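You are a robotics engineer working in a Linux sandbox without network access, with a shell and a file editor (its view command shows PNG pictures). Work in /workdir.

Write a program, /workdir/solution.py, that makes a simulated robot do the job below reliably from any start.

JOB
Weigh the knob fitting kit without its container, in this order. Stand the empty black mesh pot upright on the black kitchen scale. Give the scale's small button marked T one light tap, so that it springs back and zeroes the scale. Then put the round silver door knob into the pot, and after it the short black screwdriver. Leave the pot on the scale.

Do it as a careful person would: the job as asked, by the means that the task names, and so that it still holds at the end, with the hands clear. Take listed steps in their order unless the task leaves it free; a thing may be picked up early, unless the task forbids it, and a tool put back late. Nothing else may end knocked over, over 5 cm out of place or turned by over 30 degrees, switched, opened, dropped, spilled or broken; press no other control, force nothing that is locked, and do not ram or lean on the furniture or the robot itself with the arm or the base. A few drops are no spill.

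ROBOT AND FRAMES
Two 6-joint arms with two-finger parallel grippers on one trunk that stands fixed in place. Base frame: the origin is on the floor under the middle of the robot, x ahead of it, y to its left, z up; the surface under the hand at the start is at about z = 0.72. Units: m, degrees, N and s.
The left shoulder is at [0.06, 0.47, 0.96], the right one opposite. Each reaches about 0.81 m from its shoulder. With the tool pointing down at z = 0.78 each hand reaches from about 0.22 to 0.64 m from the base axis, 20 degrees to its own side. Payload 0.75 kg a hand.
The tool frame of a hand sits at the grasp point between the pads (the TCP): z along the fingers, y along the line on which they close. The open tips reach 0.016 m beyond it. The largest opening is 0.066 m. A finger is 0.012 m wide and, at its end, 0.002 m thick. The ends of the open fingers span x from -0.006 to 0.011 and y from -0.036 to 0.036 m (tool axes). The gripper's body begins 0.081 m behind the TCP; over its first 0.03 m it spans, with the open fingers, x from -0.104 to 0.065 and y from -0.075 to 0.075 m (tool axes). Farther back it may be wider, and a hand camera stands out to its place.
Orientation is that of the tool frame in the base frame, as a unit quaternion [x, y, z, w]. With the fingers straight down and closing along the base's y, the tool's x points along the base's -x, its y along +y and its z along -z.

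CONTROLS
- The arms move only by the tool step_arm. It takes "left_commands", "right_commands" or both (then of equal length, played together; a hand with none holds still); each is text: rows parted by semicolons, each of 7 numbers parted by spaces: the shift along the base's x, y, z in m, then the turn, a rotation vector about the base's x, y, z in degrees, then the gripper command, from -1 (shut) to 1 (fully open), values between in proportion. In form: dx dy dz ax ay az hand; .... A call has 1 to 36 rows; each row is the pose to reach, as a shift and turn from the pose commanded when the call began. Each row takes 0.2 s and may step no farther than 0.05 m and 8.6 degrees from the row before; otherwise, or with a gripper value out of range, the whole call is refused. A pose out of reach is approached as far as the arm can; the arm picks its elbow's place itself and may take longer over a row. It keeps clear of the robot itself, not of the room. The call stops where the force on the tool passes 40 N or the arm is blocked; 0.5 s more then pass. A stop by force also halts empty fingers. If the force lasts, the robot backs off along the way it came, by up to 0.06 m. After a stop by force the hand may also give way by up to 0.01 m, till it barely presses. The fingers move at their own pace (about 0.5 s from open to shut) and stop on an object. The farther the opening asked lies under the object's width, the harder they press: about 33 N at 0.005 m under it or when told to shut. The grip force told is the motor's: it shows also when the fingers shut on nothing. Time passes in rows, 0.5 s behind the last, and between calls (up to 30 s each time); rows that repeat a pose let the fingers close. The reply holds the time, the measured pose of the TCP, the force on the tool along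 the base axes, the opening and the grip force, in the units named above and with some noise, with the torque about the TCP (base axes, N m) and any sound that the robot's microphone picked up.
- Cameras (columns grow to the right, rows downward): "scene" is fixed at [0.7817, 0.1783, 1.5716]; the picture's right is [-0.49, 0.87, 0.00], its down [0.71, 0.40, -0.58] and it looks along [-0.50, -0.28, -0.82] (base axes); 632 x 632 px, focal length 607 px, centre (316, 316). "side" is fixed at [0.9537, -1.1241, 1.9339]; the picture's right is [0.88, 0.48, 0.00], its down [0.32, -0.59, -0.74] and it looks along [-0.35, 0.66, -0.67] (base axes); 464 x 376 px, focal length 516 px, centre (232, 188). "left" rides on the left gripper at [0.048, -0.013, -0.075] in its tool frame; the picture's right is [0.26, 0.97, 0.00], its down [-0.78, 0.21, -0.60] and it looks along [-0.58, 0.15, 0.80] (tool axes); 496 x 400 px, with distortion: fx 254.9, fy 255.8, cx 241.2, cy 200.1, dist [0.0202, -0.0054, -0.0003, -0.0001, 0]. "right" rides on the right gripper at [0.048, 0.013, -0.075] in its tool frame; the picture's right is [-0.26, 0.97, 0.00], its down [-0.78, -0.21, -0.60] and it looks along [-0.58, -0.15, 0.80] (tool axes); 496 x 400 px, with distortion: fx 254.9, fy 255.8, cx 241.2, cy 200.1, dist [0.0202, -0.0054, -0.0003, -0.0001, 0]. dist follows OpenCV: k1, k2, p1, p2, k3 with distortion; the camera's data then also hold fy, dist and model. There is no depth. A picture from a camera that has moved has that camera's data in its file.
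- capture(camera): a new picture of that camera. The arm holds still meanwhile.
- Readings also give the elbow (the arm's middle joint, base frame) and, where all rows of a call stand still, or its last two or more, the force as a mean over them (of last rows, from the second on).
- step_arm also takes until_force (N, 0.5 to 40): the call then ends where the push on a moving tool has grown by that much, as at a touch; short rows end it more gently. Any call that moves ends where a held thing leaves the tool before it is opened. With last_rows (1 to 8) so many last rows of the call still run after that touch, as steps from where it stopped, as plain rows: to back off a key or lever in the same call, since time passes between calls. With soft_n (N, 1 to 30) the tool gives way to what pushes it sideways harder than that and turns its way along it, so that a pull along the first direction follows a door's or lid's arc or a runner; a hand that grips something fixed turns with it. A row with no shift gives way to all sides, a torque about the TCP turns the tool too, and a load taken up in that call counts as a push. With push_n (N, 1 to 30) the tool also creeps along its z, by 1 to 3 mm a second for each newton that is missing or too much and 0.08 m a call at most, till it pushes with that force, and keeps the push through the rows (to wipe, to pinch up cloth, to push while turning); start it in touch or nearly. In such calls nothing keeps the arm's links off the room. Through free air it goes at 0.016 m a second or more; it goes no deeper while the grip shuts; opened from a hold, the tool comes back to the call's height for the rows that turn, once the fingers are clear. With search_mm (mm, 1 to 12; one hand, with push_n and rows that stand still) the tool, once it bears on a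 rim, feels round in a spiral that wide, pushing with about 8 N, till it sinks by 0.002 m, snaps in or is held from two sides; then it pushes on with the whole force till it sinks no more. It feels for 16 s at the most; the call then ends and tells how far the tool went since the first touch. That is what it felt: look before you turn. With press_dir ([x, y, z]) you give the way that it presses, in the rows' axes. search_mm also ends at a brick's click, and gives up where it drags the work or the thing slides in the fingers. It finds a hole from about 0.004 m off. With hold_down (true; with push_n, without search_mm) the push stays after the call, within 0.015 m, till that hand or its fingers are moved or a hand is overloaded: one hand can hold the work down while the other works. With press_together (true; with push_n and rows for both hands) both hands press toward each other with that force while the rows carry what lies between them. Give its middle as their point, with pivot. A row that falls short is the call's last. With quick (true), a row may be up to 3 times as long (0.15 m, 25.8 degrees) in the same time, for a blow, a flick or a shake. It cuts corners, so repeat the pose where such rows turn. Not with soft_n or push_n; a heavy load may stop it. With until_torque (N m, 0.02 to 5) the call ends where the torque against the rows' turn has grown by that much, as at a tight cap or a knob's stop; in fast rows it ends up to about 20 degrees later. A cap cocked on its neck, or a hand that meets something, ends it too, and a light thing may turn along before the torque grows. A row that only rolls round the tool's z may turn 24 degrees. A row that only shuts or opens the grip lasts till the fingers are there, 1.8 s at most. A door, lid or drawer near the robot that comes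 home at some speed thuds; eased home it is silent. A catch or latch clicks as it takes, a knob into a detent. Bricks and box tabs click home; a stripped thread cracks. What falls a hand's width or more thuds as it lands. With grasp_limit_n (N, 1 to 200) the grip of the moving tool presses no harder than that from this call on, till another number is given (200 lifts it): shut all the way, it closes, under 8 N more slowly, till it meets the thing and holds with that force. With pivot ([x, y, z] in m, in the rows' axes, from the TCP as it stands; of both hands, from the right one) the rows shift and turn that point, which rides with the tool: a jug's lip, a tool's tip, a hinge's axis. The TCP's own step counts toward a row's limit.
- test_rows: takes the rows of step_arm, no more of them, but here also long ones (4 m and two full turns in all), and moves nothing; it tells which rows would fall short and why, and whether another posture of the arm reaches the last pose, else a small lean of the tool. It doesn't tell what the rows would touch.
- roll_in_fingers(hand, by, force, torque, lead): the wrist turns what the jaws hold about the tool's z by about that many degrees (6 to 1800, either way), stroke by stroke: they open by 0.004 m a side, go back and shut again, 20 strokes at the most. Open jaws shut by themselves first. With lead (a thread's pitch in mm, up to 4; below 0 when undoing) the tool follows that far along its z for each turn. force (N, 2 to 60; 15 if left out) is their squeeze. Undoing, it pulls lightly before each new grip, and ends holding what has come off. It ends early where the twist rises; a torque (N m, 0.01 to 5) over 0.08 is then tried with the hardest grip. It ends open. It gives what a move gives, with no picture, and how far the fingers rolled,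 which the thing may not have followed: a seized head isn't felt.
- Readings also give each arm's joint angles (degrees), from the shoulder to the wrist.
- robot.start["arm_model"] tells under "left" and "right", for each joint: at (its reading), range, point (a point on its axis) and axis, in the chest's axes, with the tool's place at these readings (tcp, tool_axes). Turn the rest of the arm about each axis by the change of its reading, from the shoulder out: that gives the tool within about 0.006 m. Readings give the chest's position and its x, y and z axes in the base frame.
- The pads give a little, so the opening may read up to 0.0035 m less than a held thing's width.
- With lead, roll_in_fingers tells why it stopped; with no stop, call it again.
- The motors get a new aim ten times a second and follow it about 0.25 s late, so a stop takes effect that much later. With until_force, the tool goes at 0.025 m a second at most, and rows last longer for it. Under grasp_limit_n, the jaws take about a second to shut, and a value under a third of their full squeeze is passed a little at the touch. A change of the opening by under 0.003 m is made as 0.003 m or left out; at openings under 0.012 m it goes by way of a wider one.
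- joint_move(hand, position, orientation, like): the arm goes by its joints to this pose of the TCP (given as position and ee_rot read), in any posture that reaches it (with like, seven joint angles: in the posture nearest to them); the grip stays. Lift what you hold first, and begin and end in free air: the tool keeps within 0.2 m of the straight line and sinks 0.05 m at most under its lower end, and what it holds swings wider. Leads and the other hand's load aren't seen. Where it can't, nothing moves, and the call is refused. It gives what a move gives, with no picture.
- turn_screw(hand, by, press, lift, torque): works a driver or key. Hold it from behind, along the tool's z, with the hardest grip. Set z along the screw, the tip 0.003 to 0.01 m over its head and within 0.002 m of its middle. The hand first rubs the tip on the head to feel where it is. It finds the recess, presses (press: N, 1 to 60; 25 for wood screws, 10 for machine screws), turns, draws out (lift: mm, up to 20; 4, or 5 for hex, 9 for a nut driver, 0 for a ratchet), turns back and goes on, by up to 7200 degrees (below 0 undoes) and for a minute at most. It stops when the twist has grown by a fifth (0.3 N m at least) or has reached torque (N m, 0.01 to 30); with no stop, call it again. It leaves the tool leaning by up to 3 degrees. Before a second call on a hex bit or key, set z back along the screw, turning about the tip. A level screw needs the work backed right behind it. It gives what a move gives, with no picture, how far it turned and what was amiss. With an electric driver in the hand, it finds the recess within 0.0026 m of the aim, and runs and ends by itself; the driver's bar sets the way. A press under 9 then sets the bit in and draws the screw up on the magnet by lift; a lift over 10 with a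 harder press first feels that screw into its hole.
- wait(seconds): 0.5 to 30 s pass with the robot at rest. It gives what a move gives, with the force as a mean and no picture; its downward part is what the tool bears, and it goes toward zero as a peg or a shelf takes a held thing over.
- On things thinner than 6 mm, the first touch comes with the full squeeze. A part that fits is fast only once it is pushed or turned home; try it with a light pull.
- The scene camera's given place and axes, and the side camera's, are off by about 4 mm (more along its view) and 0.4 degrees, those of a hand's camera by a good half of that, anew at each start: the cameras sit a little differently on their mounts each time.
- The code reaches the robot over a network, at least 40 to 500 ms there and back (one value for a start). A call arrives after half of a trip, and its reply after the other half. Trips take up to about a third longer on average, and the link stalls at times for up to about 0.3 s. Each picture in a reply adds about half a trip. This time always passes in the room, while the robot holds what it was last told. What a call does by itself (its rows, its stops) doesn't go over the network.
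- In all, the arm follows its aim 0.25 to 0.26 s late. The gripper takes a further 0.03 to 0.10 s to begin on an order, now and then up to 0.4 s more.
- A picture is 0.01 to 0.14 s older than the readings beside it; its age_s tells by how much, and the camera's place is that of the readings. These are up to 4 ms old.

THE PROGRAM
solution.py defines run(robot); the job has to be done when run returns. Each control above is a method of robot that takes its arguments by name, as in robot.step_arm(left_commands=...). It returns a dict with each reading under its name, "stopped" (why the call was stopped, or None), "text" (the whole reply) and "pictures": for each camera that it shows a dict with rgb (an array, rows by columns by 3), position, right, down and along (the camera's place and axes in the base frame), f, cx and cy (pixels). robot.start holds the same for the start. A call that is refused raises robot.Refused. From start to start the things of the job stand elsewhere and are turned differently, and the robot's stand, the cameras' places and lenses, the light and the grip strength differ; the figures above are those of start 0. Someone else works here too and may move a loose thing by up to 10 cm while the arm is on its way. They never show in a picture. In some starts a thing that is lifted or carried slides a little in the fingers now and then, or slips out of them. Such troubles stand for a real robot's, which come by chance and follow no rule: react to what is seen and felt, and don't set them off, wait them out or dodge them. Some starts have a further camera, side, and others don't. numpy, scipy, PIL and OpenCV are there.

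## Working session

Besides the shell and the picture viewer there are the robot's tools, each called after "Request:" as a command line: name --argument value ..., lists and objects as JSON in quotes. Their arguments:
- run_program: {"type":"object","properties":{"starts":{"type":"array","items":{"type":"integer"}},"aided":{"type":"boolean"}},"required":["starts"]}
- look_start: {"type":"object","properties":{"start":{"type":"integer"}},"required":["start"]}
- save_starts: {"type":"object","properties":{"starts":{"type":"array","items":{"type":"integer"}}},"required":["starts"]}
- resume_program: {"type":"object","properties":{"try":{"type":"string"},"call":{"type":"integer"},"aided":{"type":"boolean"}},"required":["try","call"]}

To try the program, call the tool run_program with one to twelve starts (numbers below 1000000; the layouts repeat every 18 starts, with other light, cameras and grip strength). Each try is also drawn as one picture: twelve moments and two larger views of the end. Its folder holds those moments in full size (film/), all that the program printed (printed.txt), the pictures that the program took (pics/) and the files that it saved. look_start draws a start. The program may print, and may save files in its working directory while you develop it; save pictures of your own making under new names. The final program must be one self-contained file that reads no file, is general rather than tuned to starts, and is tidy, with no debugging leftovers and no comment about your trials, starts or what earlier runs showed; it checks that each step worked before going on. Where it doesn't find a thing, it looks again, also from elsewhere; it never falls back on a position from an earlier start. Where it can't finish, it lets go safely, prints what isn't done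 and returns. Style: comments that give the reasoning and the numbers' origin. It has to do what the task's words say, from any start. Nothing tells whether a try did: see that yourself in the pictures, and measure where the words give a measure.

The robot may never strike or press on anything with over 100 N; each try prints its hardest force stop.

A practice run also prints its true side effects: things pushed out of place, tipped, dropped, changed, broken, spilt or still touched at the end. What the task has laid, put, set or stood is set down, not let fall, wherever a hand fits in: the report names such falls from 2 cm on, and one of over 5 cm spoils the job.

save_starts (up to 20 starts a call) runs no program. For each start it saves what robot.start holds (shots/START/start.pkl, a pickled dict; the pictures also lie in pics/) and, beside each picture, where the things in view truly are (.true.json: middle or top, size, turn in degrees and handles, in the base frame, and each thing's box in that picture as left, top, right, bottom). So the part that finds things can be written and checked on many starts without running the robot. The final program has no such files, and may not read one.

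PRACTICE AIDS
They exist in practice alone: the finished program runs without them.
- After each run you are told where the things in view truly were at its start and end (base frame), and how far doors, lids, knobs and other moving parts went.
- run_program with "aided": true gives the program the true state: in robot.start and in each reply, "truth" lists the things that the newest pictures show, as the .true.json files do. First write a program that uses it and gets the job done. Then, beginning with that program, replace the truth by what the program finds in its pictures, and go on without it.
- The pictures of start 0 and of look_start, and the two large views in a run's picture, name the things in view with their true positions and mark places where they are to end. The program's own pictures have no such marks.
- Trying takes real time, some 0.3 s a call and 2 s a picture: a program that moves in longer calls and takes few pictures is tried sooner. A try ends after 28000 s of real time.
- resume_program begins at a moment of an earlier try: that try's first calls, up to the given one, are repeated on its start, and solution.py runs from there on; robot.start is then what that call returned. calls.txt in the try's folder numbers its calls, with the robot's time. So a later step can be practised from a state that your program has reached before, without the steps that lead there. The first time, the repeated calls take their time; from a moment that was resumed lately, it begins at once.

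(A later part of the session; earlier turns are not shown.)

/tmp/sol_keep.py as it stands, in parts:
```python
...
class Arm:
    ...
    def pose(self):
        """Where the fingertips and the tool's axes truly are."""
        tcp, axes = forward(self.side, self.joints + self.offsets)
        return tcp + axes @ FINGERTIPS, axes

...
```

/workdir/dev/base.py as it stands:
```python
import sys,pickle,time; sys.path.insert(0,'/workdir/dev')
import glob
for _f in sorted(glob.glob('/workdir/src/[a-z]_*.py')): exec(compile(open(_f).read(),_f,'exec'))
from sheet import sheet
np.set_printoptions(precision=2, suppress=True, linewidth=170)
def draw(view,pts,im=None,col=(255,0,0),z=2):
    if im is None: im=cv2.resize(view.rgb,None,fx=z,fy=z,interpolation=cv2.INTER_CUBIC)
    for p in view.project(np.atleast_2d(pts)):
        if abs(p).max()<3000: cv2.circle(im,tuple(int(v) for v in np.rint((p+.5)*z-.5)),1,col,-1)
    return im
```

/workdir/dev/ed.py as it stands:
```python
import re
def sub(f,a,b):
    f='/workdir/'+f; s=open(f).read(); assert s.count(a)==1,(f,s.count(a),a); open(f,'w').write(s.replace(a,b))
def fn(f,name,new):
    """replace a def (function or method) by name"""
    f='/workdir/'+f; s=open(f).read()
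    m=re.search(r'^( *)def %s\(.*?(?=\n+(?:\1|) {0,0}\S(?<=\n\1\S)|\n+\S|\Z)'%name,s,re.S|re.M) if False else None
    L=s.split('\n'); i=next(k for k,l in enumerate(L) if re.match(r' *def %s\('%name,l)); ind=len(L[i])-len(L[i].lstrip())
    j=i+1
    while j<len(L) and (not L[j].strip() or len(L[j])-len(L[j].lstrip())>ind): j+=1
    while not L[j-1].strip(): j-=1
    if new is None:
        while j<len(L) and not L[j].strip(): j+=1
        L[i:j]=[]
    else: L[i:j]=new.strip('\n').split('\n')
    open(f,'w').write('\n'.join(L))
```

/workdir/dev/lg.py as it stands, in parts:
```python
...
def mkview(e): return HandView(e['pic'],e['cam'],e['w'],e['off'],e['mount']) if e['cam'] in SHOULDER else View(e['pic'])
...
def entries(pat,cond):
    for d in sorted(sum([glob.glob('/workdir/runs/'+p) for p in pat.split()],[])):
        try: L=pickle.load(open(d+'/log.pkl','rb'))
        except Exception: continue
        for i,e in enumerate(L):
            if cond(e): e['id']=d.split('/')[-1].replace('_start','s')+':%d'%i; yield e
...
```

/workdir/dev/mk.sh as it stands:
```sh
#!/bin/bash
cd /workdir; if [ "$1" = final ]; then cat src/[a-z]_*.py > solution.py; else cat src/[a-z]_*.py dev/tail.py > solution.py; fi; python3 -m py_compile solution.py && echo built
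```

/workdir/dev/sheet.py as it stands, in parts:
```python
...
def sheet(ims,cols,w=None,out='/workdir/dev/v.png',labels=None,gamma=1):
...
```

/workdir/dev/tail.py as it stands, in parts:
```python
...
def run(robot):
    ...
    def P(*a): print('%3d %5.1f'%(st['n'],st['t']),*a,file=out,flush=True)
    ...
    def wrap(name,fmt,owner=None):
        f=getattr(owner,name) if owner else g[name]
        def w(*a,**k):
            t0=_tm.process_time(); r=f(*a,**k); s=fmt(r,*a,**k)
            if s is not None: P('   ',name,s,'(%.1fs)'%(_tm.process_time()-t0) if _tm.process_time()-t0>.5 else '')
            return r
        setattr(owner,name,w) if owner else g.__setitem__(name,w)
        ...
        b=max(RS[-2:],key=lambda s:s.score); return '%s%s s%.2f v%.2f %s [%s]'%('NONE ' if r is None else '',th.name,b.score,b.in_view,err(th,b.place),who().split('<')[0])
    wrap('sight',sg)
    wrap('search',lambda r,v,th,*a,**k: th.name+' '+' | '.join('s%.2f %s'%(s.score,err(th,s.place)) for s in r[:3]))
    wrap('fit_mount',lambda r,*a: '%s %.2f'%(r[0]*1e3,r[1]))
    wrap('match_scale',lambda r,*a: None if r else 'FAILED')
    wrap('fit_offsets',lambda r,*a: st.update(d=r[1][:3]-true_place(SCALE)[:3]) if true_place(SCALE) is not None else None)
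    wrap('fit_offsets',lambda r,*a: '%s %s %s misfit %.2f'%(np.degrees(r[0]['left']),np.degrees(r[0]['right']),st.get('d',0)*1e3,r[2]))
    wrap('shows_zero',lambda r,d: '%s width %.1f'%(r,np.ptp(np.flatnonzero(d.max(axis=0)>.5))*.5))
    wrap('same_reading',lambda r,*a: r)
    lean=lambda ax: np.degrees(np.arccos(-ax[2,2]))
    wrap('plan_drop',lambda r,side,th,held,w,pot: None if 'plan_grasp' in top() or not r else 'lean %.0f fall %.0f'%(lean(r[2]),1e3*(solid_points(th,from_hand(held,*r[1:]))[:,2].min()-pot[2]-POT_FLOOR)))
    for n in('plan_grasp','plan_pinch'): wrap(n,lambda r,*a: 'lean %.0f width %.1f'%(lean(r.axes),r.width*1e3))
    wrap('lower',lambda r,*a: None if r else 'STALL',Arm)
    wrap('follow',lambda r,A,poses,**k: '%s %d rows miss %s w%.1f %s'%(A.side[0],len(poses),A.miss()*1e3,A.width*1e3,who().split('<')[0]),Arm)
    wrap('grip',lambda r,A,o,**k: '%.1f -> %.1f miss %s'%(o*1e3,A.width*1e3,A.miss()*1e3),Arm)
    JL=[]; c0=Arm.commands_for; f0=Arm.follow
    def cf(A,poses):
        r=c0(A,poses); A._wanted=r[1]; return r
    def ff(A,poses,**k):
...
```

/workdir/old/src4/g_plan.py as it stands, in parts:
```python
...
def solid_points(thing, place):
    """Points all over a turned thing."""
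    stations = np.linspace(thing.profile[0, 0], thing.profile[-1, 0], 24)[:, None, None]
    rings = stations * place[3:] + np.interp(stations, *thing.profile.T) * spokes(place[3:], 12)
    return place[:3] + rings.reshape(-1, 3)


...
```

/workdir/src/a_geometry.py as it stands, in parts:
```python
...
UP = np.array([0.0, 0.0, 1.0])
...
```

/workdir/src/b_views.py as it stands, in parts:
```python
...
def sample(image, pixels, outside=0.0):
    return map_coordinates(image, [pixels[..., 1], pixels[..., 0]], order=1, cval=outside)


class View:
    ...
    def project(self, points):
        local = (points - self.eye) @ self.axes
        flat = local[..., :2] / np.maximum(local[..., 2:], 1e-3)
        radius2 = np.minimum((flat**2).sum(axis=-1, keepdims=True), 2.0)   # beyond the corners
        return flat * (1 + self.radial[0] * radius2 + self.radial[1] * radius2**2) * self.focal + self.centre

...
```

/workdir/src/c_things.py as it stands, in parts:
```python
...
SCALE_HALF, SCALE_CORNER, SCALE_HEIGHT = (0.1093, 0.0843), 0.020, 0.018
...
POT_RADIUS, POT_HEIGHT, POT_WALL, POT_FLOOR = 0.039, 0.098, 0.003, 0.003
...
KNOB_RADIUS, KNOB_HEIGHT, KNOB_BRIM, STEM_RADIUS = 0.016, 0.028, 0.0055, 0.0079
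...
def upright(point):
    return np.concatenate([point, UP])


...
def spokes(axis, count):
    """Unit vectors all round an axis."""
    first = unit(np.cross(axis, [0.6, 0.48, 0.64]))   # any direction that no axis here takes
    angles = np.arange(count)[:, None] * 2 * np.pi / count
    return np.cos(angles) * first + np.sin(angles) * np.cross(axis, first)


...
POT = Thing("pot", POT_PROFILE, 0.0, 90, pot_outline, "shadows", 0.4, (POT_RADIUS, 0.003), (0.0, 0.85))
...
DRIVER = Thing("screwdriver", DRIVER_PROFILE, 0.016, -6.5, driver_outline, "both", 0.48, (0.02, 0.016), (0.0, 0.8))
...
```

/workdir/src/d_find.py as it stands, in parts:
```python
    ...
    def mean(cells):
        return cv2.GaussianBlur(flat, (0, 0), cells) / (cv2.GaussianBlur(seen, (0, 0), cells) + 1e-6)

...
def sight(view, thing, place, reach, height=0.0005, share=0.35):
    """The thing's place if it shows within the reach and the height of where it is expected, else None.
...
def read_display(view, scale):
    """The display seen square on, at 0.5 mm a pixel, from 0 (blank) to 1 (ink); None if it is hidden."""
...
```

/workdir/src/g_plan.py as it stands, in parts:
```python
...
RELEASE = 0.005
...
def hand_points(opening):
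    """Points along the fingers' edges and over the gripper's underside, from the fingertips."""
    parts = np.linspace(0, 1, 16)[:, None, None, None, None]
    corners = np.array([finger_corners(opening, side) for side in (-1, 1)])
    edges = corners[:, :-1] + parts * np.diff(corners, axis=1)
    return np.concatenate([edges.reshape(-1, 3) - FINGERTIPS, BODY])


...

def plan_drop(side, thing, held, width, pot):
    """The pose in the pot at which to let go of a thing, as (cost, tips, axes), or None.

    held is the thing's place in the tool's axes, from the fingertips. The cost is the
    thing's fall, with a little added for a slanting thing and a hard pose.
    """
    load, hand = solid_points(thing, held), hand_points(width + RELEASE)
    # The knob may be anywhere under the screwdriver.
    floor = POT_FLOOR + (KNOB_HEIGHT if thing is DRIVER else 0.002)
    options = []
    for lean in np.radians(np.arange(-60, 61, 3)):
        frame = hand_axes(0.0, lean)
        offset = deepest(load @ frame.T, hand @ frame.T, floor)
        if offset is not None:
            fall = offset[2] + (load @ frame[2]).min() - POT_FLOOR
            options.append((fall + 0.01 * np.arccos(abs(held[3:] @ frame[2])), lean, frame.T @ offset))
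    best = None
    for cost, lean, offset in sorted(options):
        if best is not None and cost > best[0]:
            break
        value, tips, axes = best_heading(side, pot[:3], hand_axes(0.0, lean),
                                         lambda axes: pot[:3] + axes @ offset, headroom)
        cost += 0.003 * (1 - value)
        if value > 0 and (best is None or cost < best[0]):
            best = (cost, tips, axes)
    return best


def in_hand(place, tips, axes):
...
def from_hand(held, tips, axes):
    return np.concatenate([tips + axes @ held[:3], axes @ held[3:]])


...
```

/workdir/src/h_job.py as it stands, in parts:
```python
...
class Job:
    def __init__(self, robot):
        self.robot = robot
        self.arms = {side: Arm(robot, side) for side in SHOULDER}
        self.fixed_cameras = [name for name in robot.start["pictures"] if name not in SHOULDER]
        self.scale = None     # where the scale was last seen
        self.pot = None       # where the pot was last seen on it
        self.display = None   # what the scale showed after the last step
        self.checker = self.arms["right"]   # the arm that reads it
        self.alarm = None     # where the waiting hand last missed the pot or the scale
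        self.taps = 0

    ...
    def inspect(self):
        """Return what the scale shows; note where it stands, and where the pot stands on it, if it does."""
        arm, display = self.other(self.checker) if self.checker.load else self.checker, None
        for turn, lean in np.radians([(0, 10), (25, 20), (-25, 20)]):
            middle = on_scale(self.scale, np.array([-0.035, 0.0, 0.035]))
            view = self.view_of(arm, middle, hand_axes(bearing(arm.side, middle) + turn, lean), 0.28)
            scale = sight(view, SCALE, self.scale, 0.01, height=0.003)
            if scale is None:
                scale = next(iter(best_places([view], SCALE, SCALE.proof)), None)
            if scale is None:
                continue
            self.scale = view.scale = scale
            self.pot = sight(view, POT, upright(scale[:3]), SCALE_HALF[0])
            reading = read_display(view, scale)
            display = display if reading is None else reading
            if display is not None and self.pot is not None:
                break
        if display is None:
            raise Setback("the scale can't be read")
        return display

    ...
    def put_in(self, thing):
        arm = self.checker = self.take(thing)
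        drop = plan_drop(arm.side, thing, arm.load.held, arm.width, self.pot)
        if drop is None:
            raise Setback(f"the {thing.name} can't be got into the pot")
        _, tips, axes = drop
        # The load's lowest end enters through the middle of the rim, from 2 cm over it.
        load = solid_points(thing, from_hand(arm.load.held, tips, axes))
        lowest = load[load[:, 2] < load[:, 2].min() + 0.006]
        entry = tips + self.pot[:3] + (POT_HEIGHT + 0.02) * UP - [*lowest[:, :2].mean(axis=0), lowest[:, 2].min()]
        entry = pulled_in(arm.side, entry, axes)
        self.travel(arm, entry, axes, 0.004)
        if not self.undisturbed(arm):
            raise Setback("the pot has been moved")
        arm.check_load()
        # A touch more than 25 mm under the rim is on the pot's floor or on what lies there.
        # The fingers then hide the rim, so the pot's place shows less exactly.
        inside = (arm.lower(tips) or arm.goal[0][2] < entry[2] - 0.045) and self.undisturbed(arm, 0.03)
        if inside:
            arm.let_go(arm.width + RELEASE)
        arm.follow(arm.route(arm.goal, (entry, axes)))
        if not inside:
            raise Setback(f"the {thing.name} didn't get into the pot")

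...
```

View /workdir/dev/v.png

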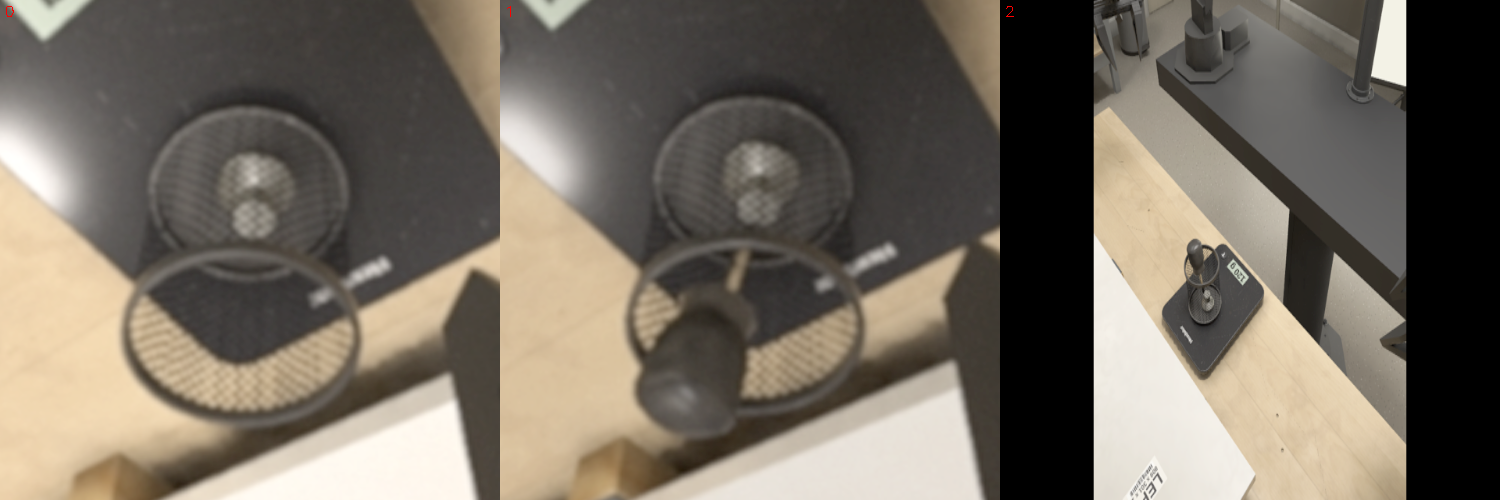

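```bash
cd /workdir && cat > dev/a42.py <<'E'
exec(open('/workdir/dev/lg.py').read())
def knob_in_pot(view,pot):
    x,y=np.mgrid[-.04:.0401:.001,-.04:.0401:.001]
    pts=pot[:3]+np.dstack([x,y,0*x+POT_FLOOR+KNOB_BRIM])
    light=sample(view.images['light'],view.project(pts))
    r=np.hypot(x,y); m=(r<.034).astype(float)
    g=lambda s: cv2.GaussianBlur(light*m,(0,0),s)/(cv2.GaussianBlur(m,(0,0),s)+1e-9)
    c=(g(7)-g(20))*(r<.022)
    i=np.unravel_index(c.argmax(),c.shape); return pts[i],c.max(),light
ims=[];lab=[]
for e in entries(sys.argv[1],lambda e:e['tag'].startswith('inspect<weigh')):
    T=e['truth']; k=np.array(T['spare door knob']['centre']); p=np.array(T['pen pot']['centre']); d=np.array(T['stubby screwdriver']['centre'])
    if np.linalg.norm(d[:2]-p[:2])<.04: continue
    v=mkview(e); v.scale=e['places']['scale']; pot=sight(v,POT,upright(v.scale[:3]),SCALE_HALF[0])
    if pot is None: continue
    q,c,l=knob_in_pot(v,pot); inn=np.linalg.norm(k[:2]-p[:2])<.04
    print(e['id'],'in ' if inn else 'out','%.2f'%c,((q-pot[:3])[:2]-(k-p)[:2])*1e3 if inn else '',end=' | ' if not inn else '\n')
    ims.append(np.dstack([np.clip(l*16,0,255).astype(np.uint8)]*3)); lab.append(e['id'][4:])
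sheet(ims,10,140,labels=lab)
E
OMP_NUM_THREADS=1 python3 dev/a42.py '013_* 017_* 018_*'
```

```text
017s16:15 out 0.18  | 017s16:22 out 0.15  | 017s16:23 in  2.29 [-5.  3.]
017s16:30 in  2.13 [-4. -4.]
017s18:15 out 0.31  | 017s18:22 out 0.10  | 017s18:23 in  1.94 [-6.  3.]
017s18:30 in  2.06 [-4. -4.]
017s19:15 out 0.18  | 017s19:22 out 0.11  | 017s19:23 in  1.38 [-4.  2.]
017s19:30 in  2.61 [-3. -4.]
017s20:15 out 0.24  | 017s20:22 out 0.18  | 017s20:23 in  1.51 [ 13. -14.]
017s21:15 out 0.18  | 017s21:22 out 0.24  | 017s21:23 in  1.54 [-5.  2.]
017s22:15 out 0.44  | 017s22:22 out 0.19  | 017s22:23 in  1.62 [13. -8.]
017s22:30 in  2.44 [-5. -4.]
018s23:15 out 0.13  | 018s23:22 in  1.76 [-6.  3.]
018s24:15 out 0.30  | 018s24:22 in  1.49 [-4.  3.]
018s25:15 out 0.21  | 018s25:22 in  1.47 [-5.  4.]
018s26:15 out 0.46  | 018s26:22 in  1.87 [ 12. -14.]
018s27:16 out 0.28  | 018s27:23 in  2.04 [-6.  2.]
018s28:15 out 0.44  | 018s28:22 in  1.18 [-4.  0.]
018s29:15 out 0.23  | 018s29:22 in  1.41 [-4.  1.]
018s30:18 out 0.48  | 018s30:25 in  1.36 [ 8. -7.]
018s32:15 out 0.22  | 018s32:22 in  1.32 [  8. -10.]
018s33:15 out 0.44  | 018s33:22 in  1.87 [10. -8.]
018s34:15 out 0.23  | 018s34:22 in  2.13 [-6.  3.]
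```

View /workdir/dev/v.png

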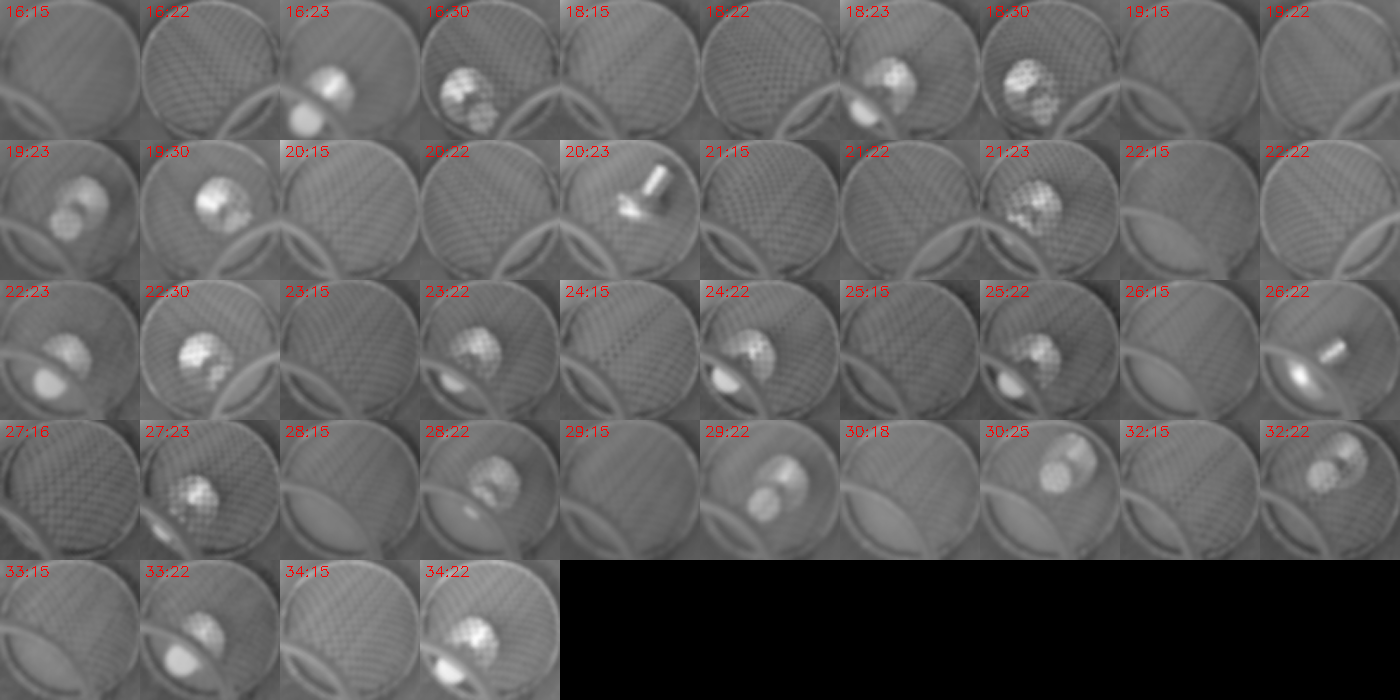

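```bash
cd /workdir && cat >> src/d_find.py <<'E'


def knob_in_pot(view, pot):
    """Where the knob stands in the pot, or None. It shows through the mesh, bright on the black floor."""
    span = np.arange(-0.021, 0.0211, 0.002)
    shifts = np.stack(np.meshgrid(span, span, [POT_FLOOR]), axis=-1).reshape(-1, 3)
    places = pot[:3] + shifts[np.linalg.norm(shifts[:, :2], axis=1) < POT_RADIUS - KNOB_RADIUS]
    brim = KNOB_BRIM * UP + np.concatenate([radius * spokes(UP, 12) for radius in (0.006, 0.01, 0.014)])
    body = np.concatenate([brim, KNOB_HEIGHT * UP + 0.005 * spokes(UP, 12)])
    floor = pot[:3] + POT_FLOOR * UP + np.concatenate([radius * spokes(UP, 24) for radius in (0.01, 0.02, 0.03)])
    light = view.images["light"]
    contrast = sample(light, view.project(places[:, None] + body)).mean(axis=1) - np.median(sample(light, view.project(floor)))
    return places[contrast.argmax()], contrast.max()
E
python3 - <<'E'
s=open('/workdir/dev/a42.py').read()
a=s.index('def knob_in_pot'); b=s.index('ims=[]')
s=s[:a]+s[b:]
s=s.replace('q,c,l=','q,c=').replace("    ims.append","    #").replace('sheet(ims','#')
open('/workdir/dev/a42.py','w').write(s)
E
OMP_NUM_THREADS=1 python3 dev/a42.py '017_* 018_*'
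```

```text
017s16:15 out 0.21  | 017s16:22 out 0.30  | 017s16:23 in  2.94 [ 1. -1.]
017s16:30 in  2.23 [1. 1.]
017s18:15 out 0.55  | 017s18:22 out 0.29  | 017s18:23 in  2.21 [ 1. -1.]
017s18:30 in  2.19 [-1. -1.]
017s19:15 out 0.33  | 017s19:22 out 0.15  | 017s19:23 in  2.00 [-0. -1.]
017s19:30 in  2.78 [-0.  1.]
017s20:15 out 0.46  | 017s20:22 out 0.25  | 017s20:23 in  1.56 [ 1. -9.]
017s21:15 out 0.26  | 017s21:22 out 0.25  | 017s21:23 in  1.83 [-1. -1.]
017s22:15 out 0.59  | 017s22:22 out 0.29  | 017s22:23 in  2.71 [ 3. -2.]
017s22:30 in  2.25 [ 1. -0.]
018s23:15 out 0.28  | 018s23:22 in  1.98 [ 2. -0.]
018s24:15 out 0.42  | 018s24:22 in  2.44 [ 2. -3.]
018s25:15 out 0.37  | 018s25:22 in  2.05 [ 1. -2.]
018s26:15 out 0.46  | 018s26:22 in  2.27 [ 4. -7.]
018s27:16 out 0.55  | 018s27:23 in  1.86 [ 1. -1.]
018s28:15 out 0.57  | 018s28:22 in  1.27 [ 0. -1.]
018s29:15 out 0.36  | 018s29:22 in  1.92 [ 1. -2.]
018s30:18 out 0.59  | 018s30:25 in  2.16 [ 2. -0.]
018s32:15 out 0.36  | 018s32:22 in  2.16 [-0. -1.]
018s33:15 out 0.44  | 018s33:22 in  3.07 [ 1. -2.]
018s34:15 out 0.34  | 018s34:22 in  2.82 [ 2. -2.]
```

```bash
cd /workdir && cat > /tmp/e3.py <<'E'
import sys; sys.path.insert(0,'/workdir/dev')
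from ed import *
fn('src/d_find.py','knob_in_pot','''
def knob_in_pot(view, pot):
    """Where the knob stands from the pot's foot, or None. It shows through the mesh, pale on the black floor."""
    span = np.arange(-0.021, 0.0211, 0.002)
    shifts = np.stack(np.meshgrid(span, span, [POT_FLOOR]), axis=-1).reshape(-1, 3)
    shifts = shifts[np.linalg.norm(shifts[:, :2], axis=1) < POT_RADIUS - KNOB_RADIUS]

    def disc(radius, height):
        return pot[:3] + height * UP + np.concatenate([part * radius * spokes(UP, 12) for part in (0.4, 0.6, 0.8)])

    knob = np.concatenate([disc(KNOB_RADIUS, KNOB_BRIM), disc(STEM_RADIUS, KNOB_HEIGHT)[::3]])
    light = sample(view.images["light"], view.project(knob + shifts[:, None])).mean(axis=1)
    floor = np.median(sample(view.images["light"], view.project(disc(POT_RADIUS, POT_FLOOR))))
    # The knob stands out by 1.3 or more, the sheen of the bare floor by up to 0.6.
    return shifts[light.argmax()] if light.max() - floor > 0.9 else None
''')
sub('src/g_plan.py','''def plan_drop(side, thing, held, width, pot):
    """The pose in the pot at which to let go of a thing, as (cost, tips, axes), or None.

    held is the thing's place in the tool's axes, from the fingertips. The cost is the
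    thing's fall, with a little added for a slanting thing and a hard pose.
    """
    load, hand = solid_points(thing, held), hand_points(width + RELEASE)
    # The knob may be anywhere under the screwdriver.
''','''def plan_drop(side, thing, held, width, pot, knob=None):
    """The pose in the pot at which to let go of a thing, as (cost, tips, axes), or None.

    held is the thing's place in the tool's axes, from the fingertips, and knob is where that stands
    from the pot's foot. The cost is the thing's fall, with a little added for a slant and a hard pose.
    """
    load, hand = solid_points(thing, held), hand_points(width + RELEASE)
    # The screwdriver stays above the knob, wherever that is.
''')
sub('src/g_plan.py','''        cost += 0.003 * (1 - value)
''','''        cost += 0.003 * (1 - value)
        if knob is not None:
            # A tip that lands on the knob's stem may stay there, so it keeps 9 mm off its edge.
            points = tips + load @ axes.T - pot[:3]
            cost += 2 * max(STEM_RADIUS + 0.009 - np.linalg.norm((points[points[:, 2].argmin()] - knob)[:2]), 0)
''')
sub('src/h_job.py','''        self.display = None   # what''','''        self.knob = None      # where the knob was last seen in that, from its foot
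        self.display = None   # what''')
sub('src/h_job.py','''            reading = read_display(view, scale)
''','''            self.knob = None if self.pot is None else knob_in_pot(view, self.pot)
            reading = read_display(view, scale)
''')
sub('src/h_job.py','arm.load.held, arm.width, self.pot)','arm.load.held, arm.width, self.pot, self.knob)')
sub('dev/tail.py','lambda r,side,th,held,w,pot: None if','lambda r,side,th,held,w,pot,k=None: None if')
sub('dev/tail.py',"""'lean %.0f fall %.0f'%(lean(r[2]),""","""'tip-knob %s lean %.0f fall %.0f'%(None if k is None else (1e3*(min(solid_points(th,from_hand(held,*r[1:])),key=lambda p:p[2])-pot[:3]-k)[:2]),lean(r[2]),""")
sub('dev/tail.py',"    wrap('same_reading'","    wrap('knob_in_pot',lambda r,*a: 'none' if r is None else str(r*1e3))\n    wrap('same_reading'")
E
python3 /tmp/e3.py && cat > dev/a43.py <<'E'
exec(open('/workdir/dev/lg.py').read())
for e in entries(sys.argv[1],lambda e:e['tag'].startswith('undisturbed<put_in') and 'left' in e['loads'] and e['loads']['left'][0]=='screwdriver'):
    if e['id'].split(':')[0] in globals().setdefault('done',set()): continue
    done.add(e['id'].split(':')[0]); held=e['loads']['left'][1]; pot=e['places']['pot']; T=e['truth']
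    k=np.r_[(np.array(T['spare door knob']['centre'])-T['pen pot']['centre'])[:2],0.003]; o=e['id']
    for kk in (None,k):
        t0=time.time(); c,t,a=plan_drop('left',DRIVER,held,.034,pot,kk); P=solid_points(DRIVER,from_hand(held,t,a))-pot[:3]; p=P[P[:,2].argmin()]
        o+=' | lean %.0f slant %.0f fall %.0f dist %.0f'%(np.degrees(np.arccos(-a[2,2])),np.degrees(np.arccos(abs(held[3:]@a[2]))),p[2]*1e3-3,1e3*np.linalg.norm((p-k)[:2]))
    print(o)
E
OMP_NUM_THREADS=1 python3 dev/a43.py '017_* 018_*'; sed -i 's/q,c=knob_in_pot(v,pot)/q=knob_in_pot(v,pot); c=q is not None; q=pot[:3]+(q if c else 0)/' dev/a42.py; OMP_NUM_THREADS=1 python3 dev/a42.py '017_* 018_*' | grep -o "in  [01].00\|out [01].00" | sort | uniq -c
```

```text
017s16:28 | lean 54 slant 38 fall 35 dist 50 | lean 54 slant 38 fall 35 dist 50
017s18:28 | lean 54 slant 22 fall 28 dist 34 | lean 54 slant 22 fall 28 dist 34
017s19:28 | lean 57 slant 10 fall 28 dist 8 | lean 42 slant 25 fall 28 dist 18
017s20:28 | lean 57 slant 9 fall 28 dist 12 | lean 60 slant 6 fall 31 dist 15
017s21:28 | lean 57 slant 18 fall 28 dist 26 | lean 57 slant 18 fall 28 dist 26
017s22:28 | lean 54 slant 37 fall 35 dist 39 | lean 54 slant 37 fall 35 dist 39
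018s23:27 | lean 57 slant 26 fall 30 dist 30 | lean 57 slant 26 fall 30 dist 30
018s24:27 | lean 57 slant 10 fall 28 dist 18 | lean 57 slant 10 fall 28 dist 18
018s25:27 | lean 57 slant 19 fall 28 dist 27 | lean 57 slant 19 fall 28 dist 27
018s26:27 | lean 57 slant 18 fall 28 dist 20 | lean 57 slant 18 fall 28 dist 20
018s27:28 | lean 57 slant 19 fall 28 dist 30 | lean 57 slant 19 fall 28 dist 30
018s28:27 | lean 54 slant 29 fall 28 dist 24 | lean 54 slant 29 fall 28 dist 24
018s29:27 | lean 57 slant 9 fall 28 dist 5 | lean 39 slant 27 fall 28 dist 17
018s30:30 | lean 57 slant 18 fall 28 dist 12 | lean 60 slant 15 fall 33 dist 20
018s32:27 | lean 57 slant 2 fall 28 dist 18 | lean 57 slant 2 fall 28 dist 18
018s33:27 | lean 54 slant 29 fall 29 dist 30 | lean 54 slant 29 fall 29 dist 30
018s34:27 | lean 54 slant 38 fall 35 dist 46 | lean 54 slant 38 fall 35 dist 46
     21 in  1.00
     23 out 0.00
```

```bash
cd /workdir && dev/mk.sh
```

```text
built
```

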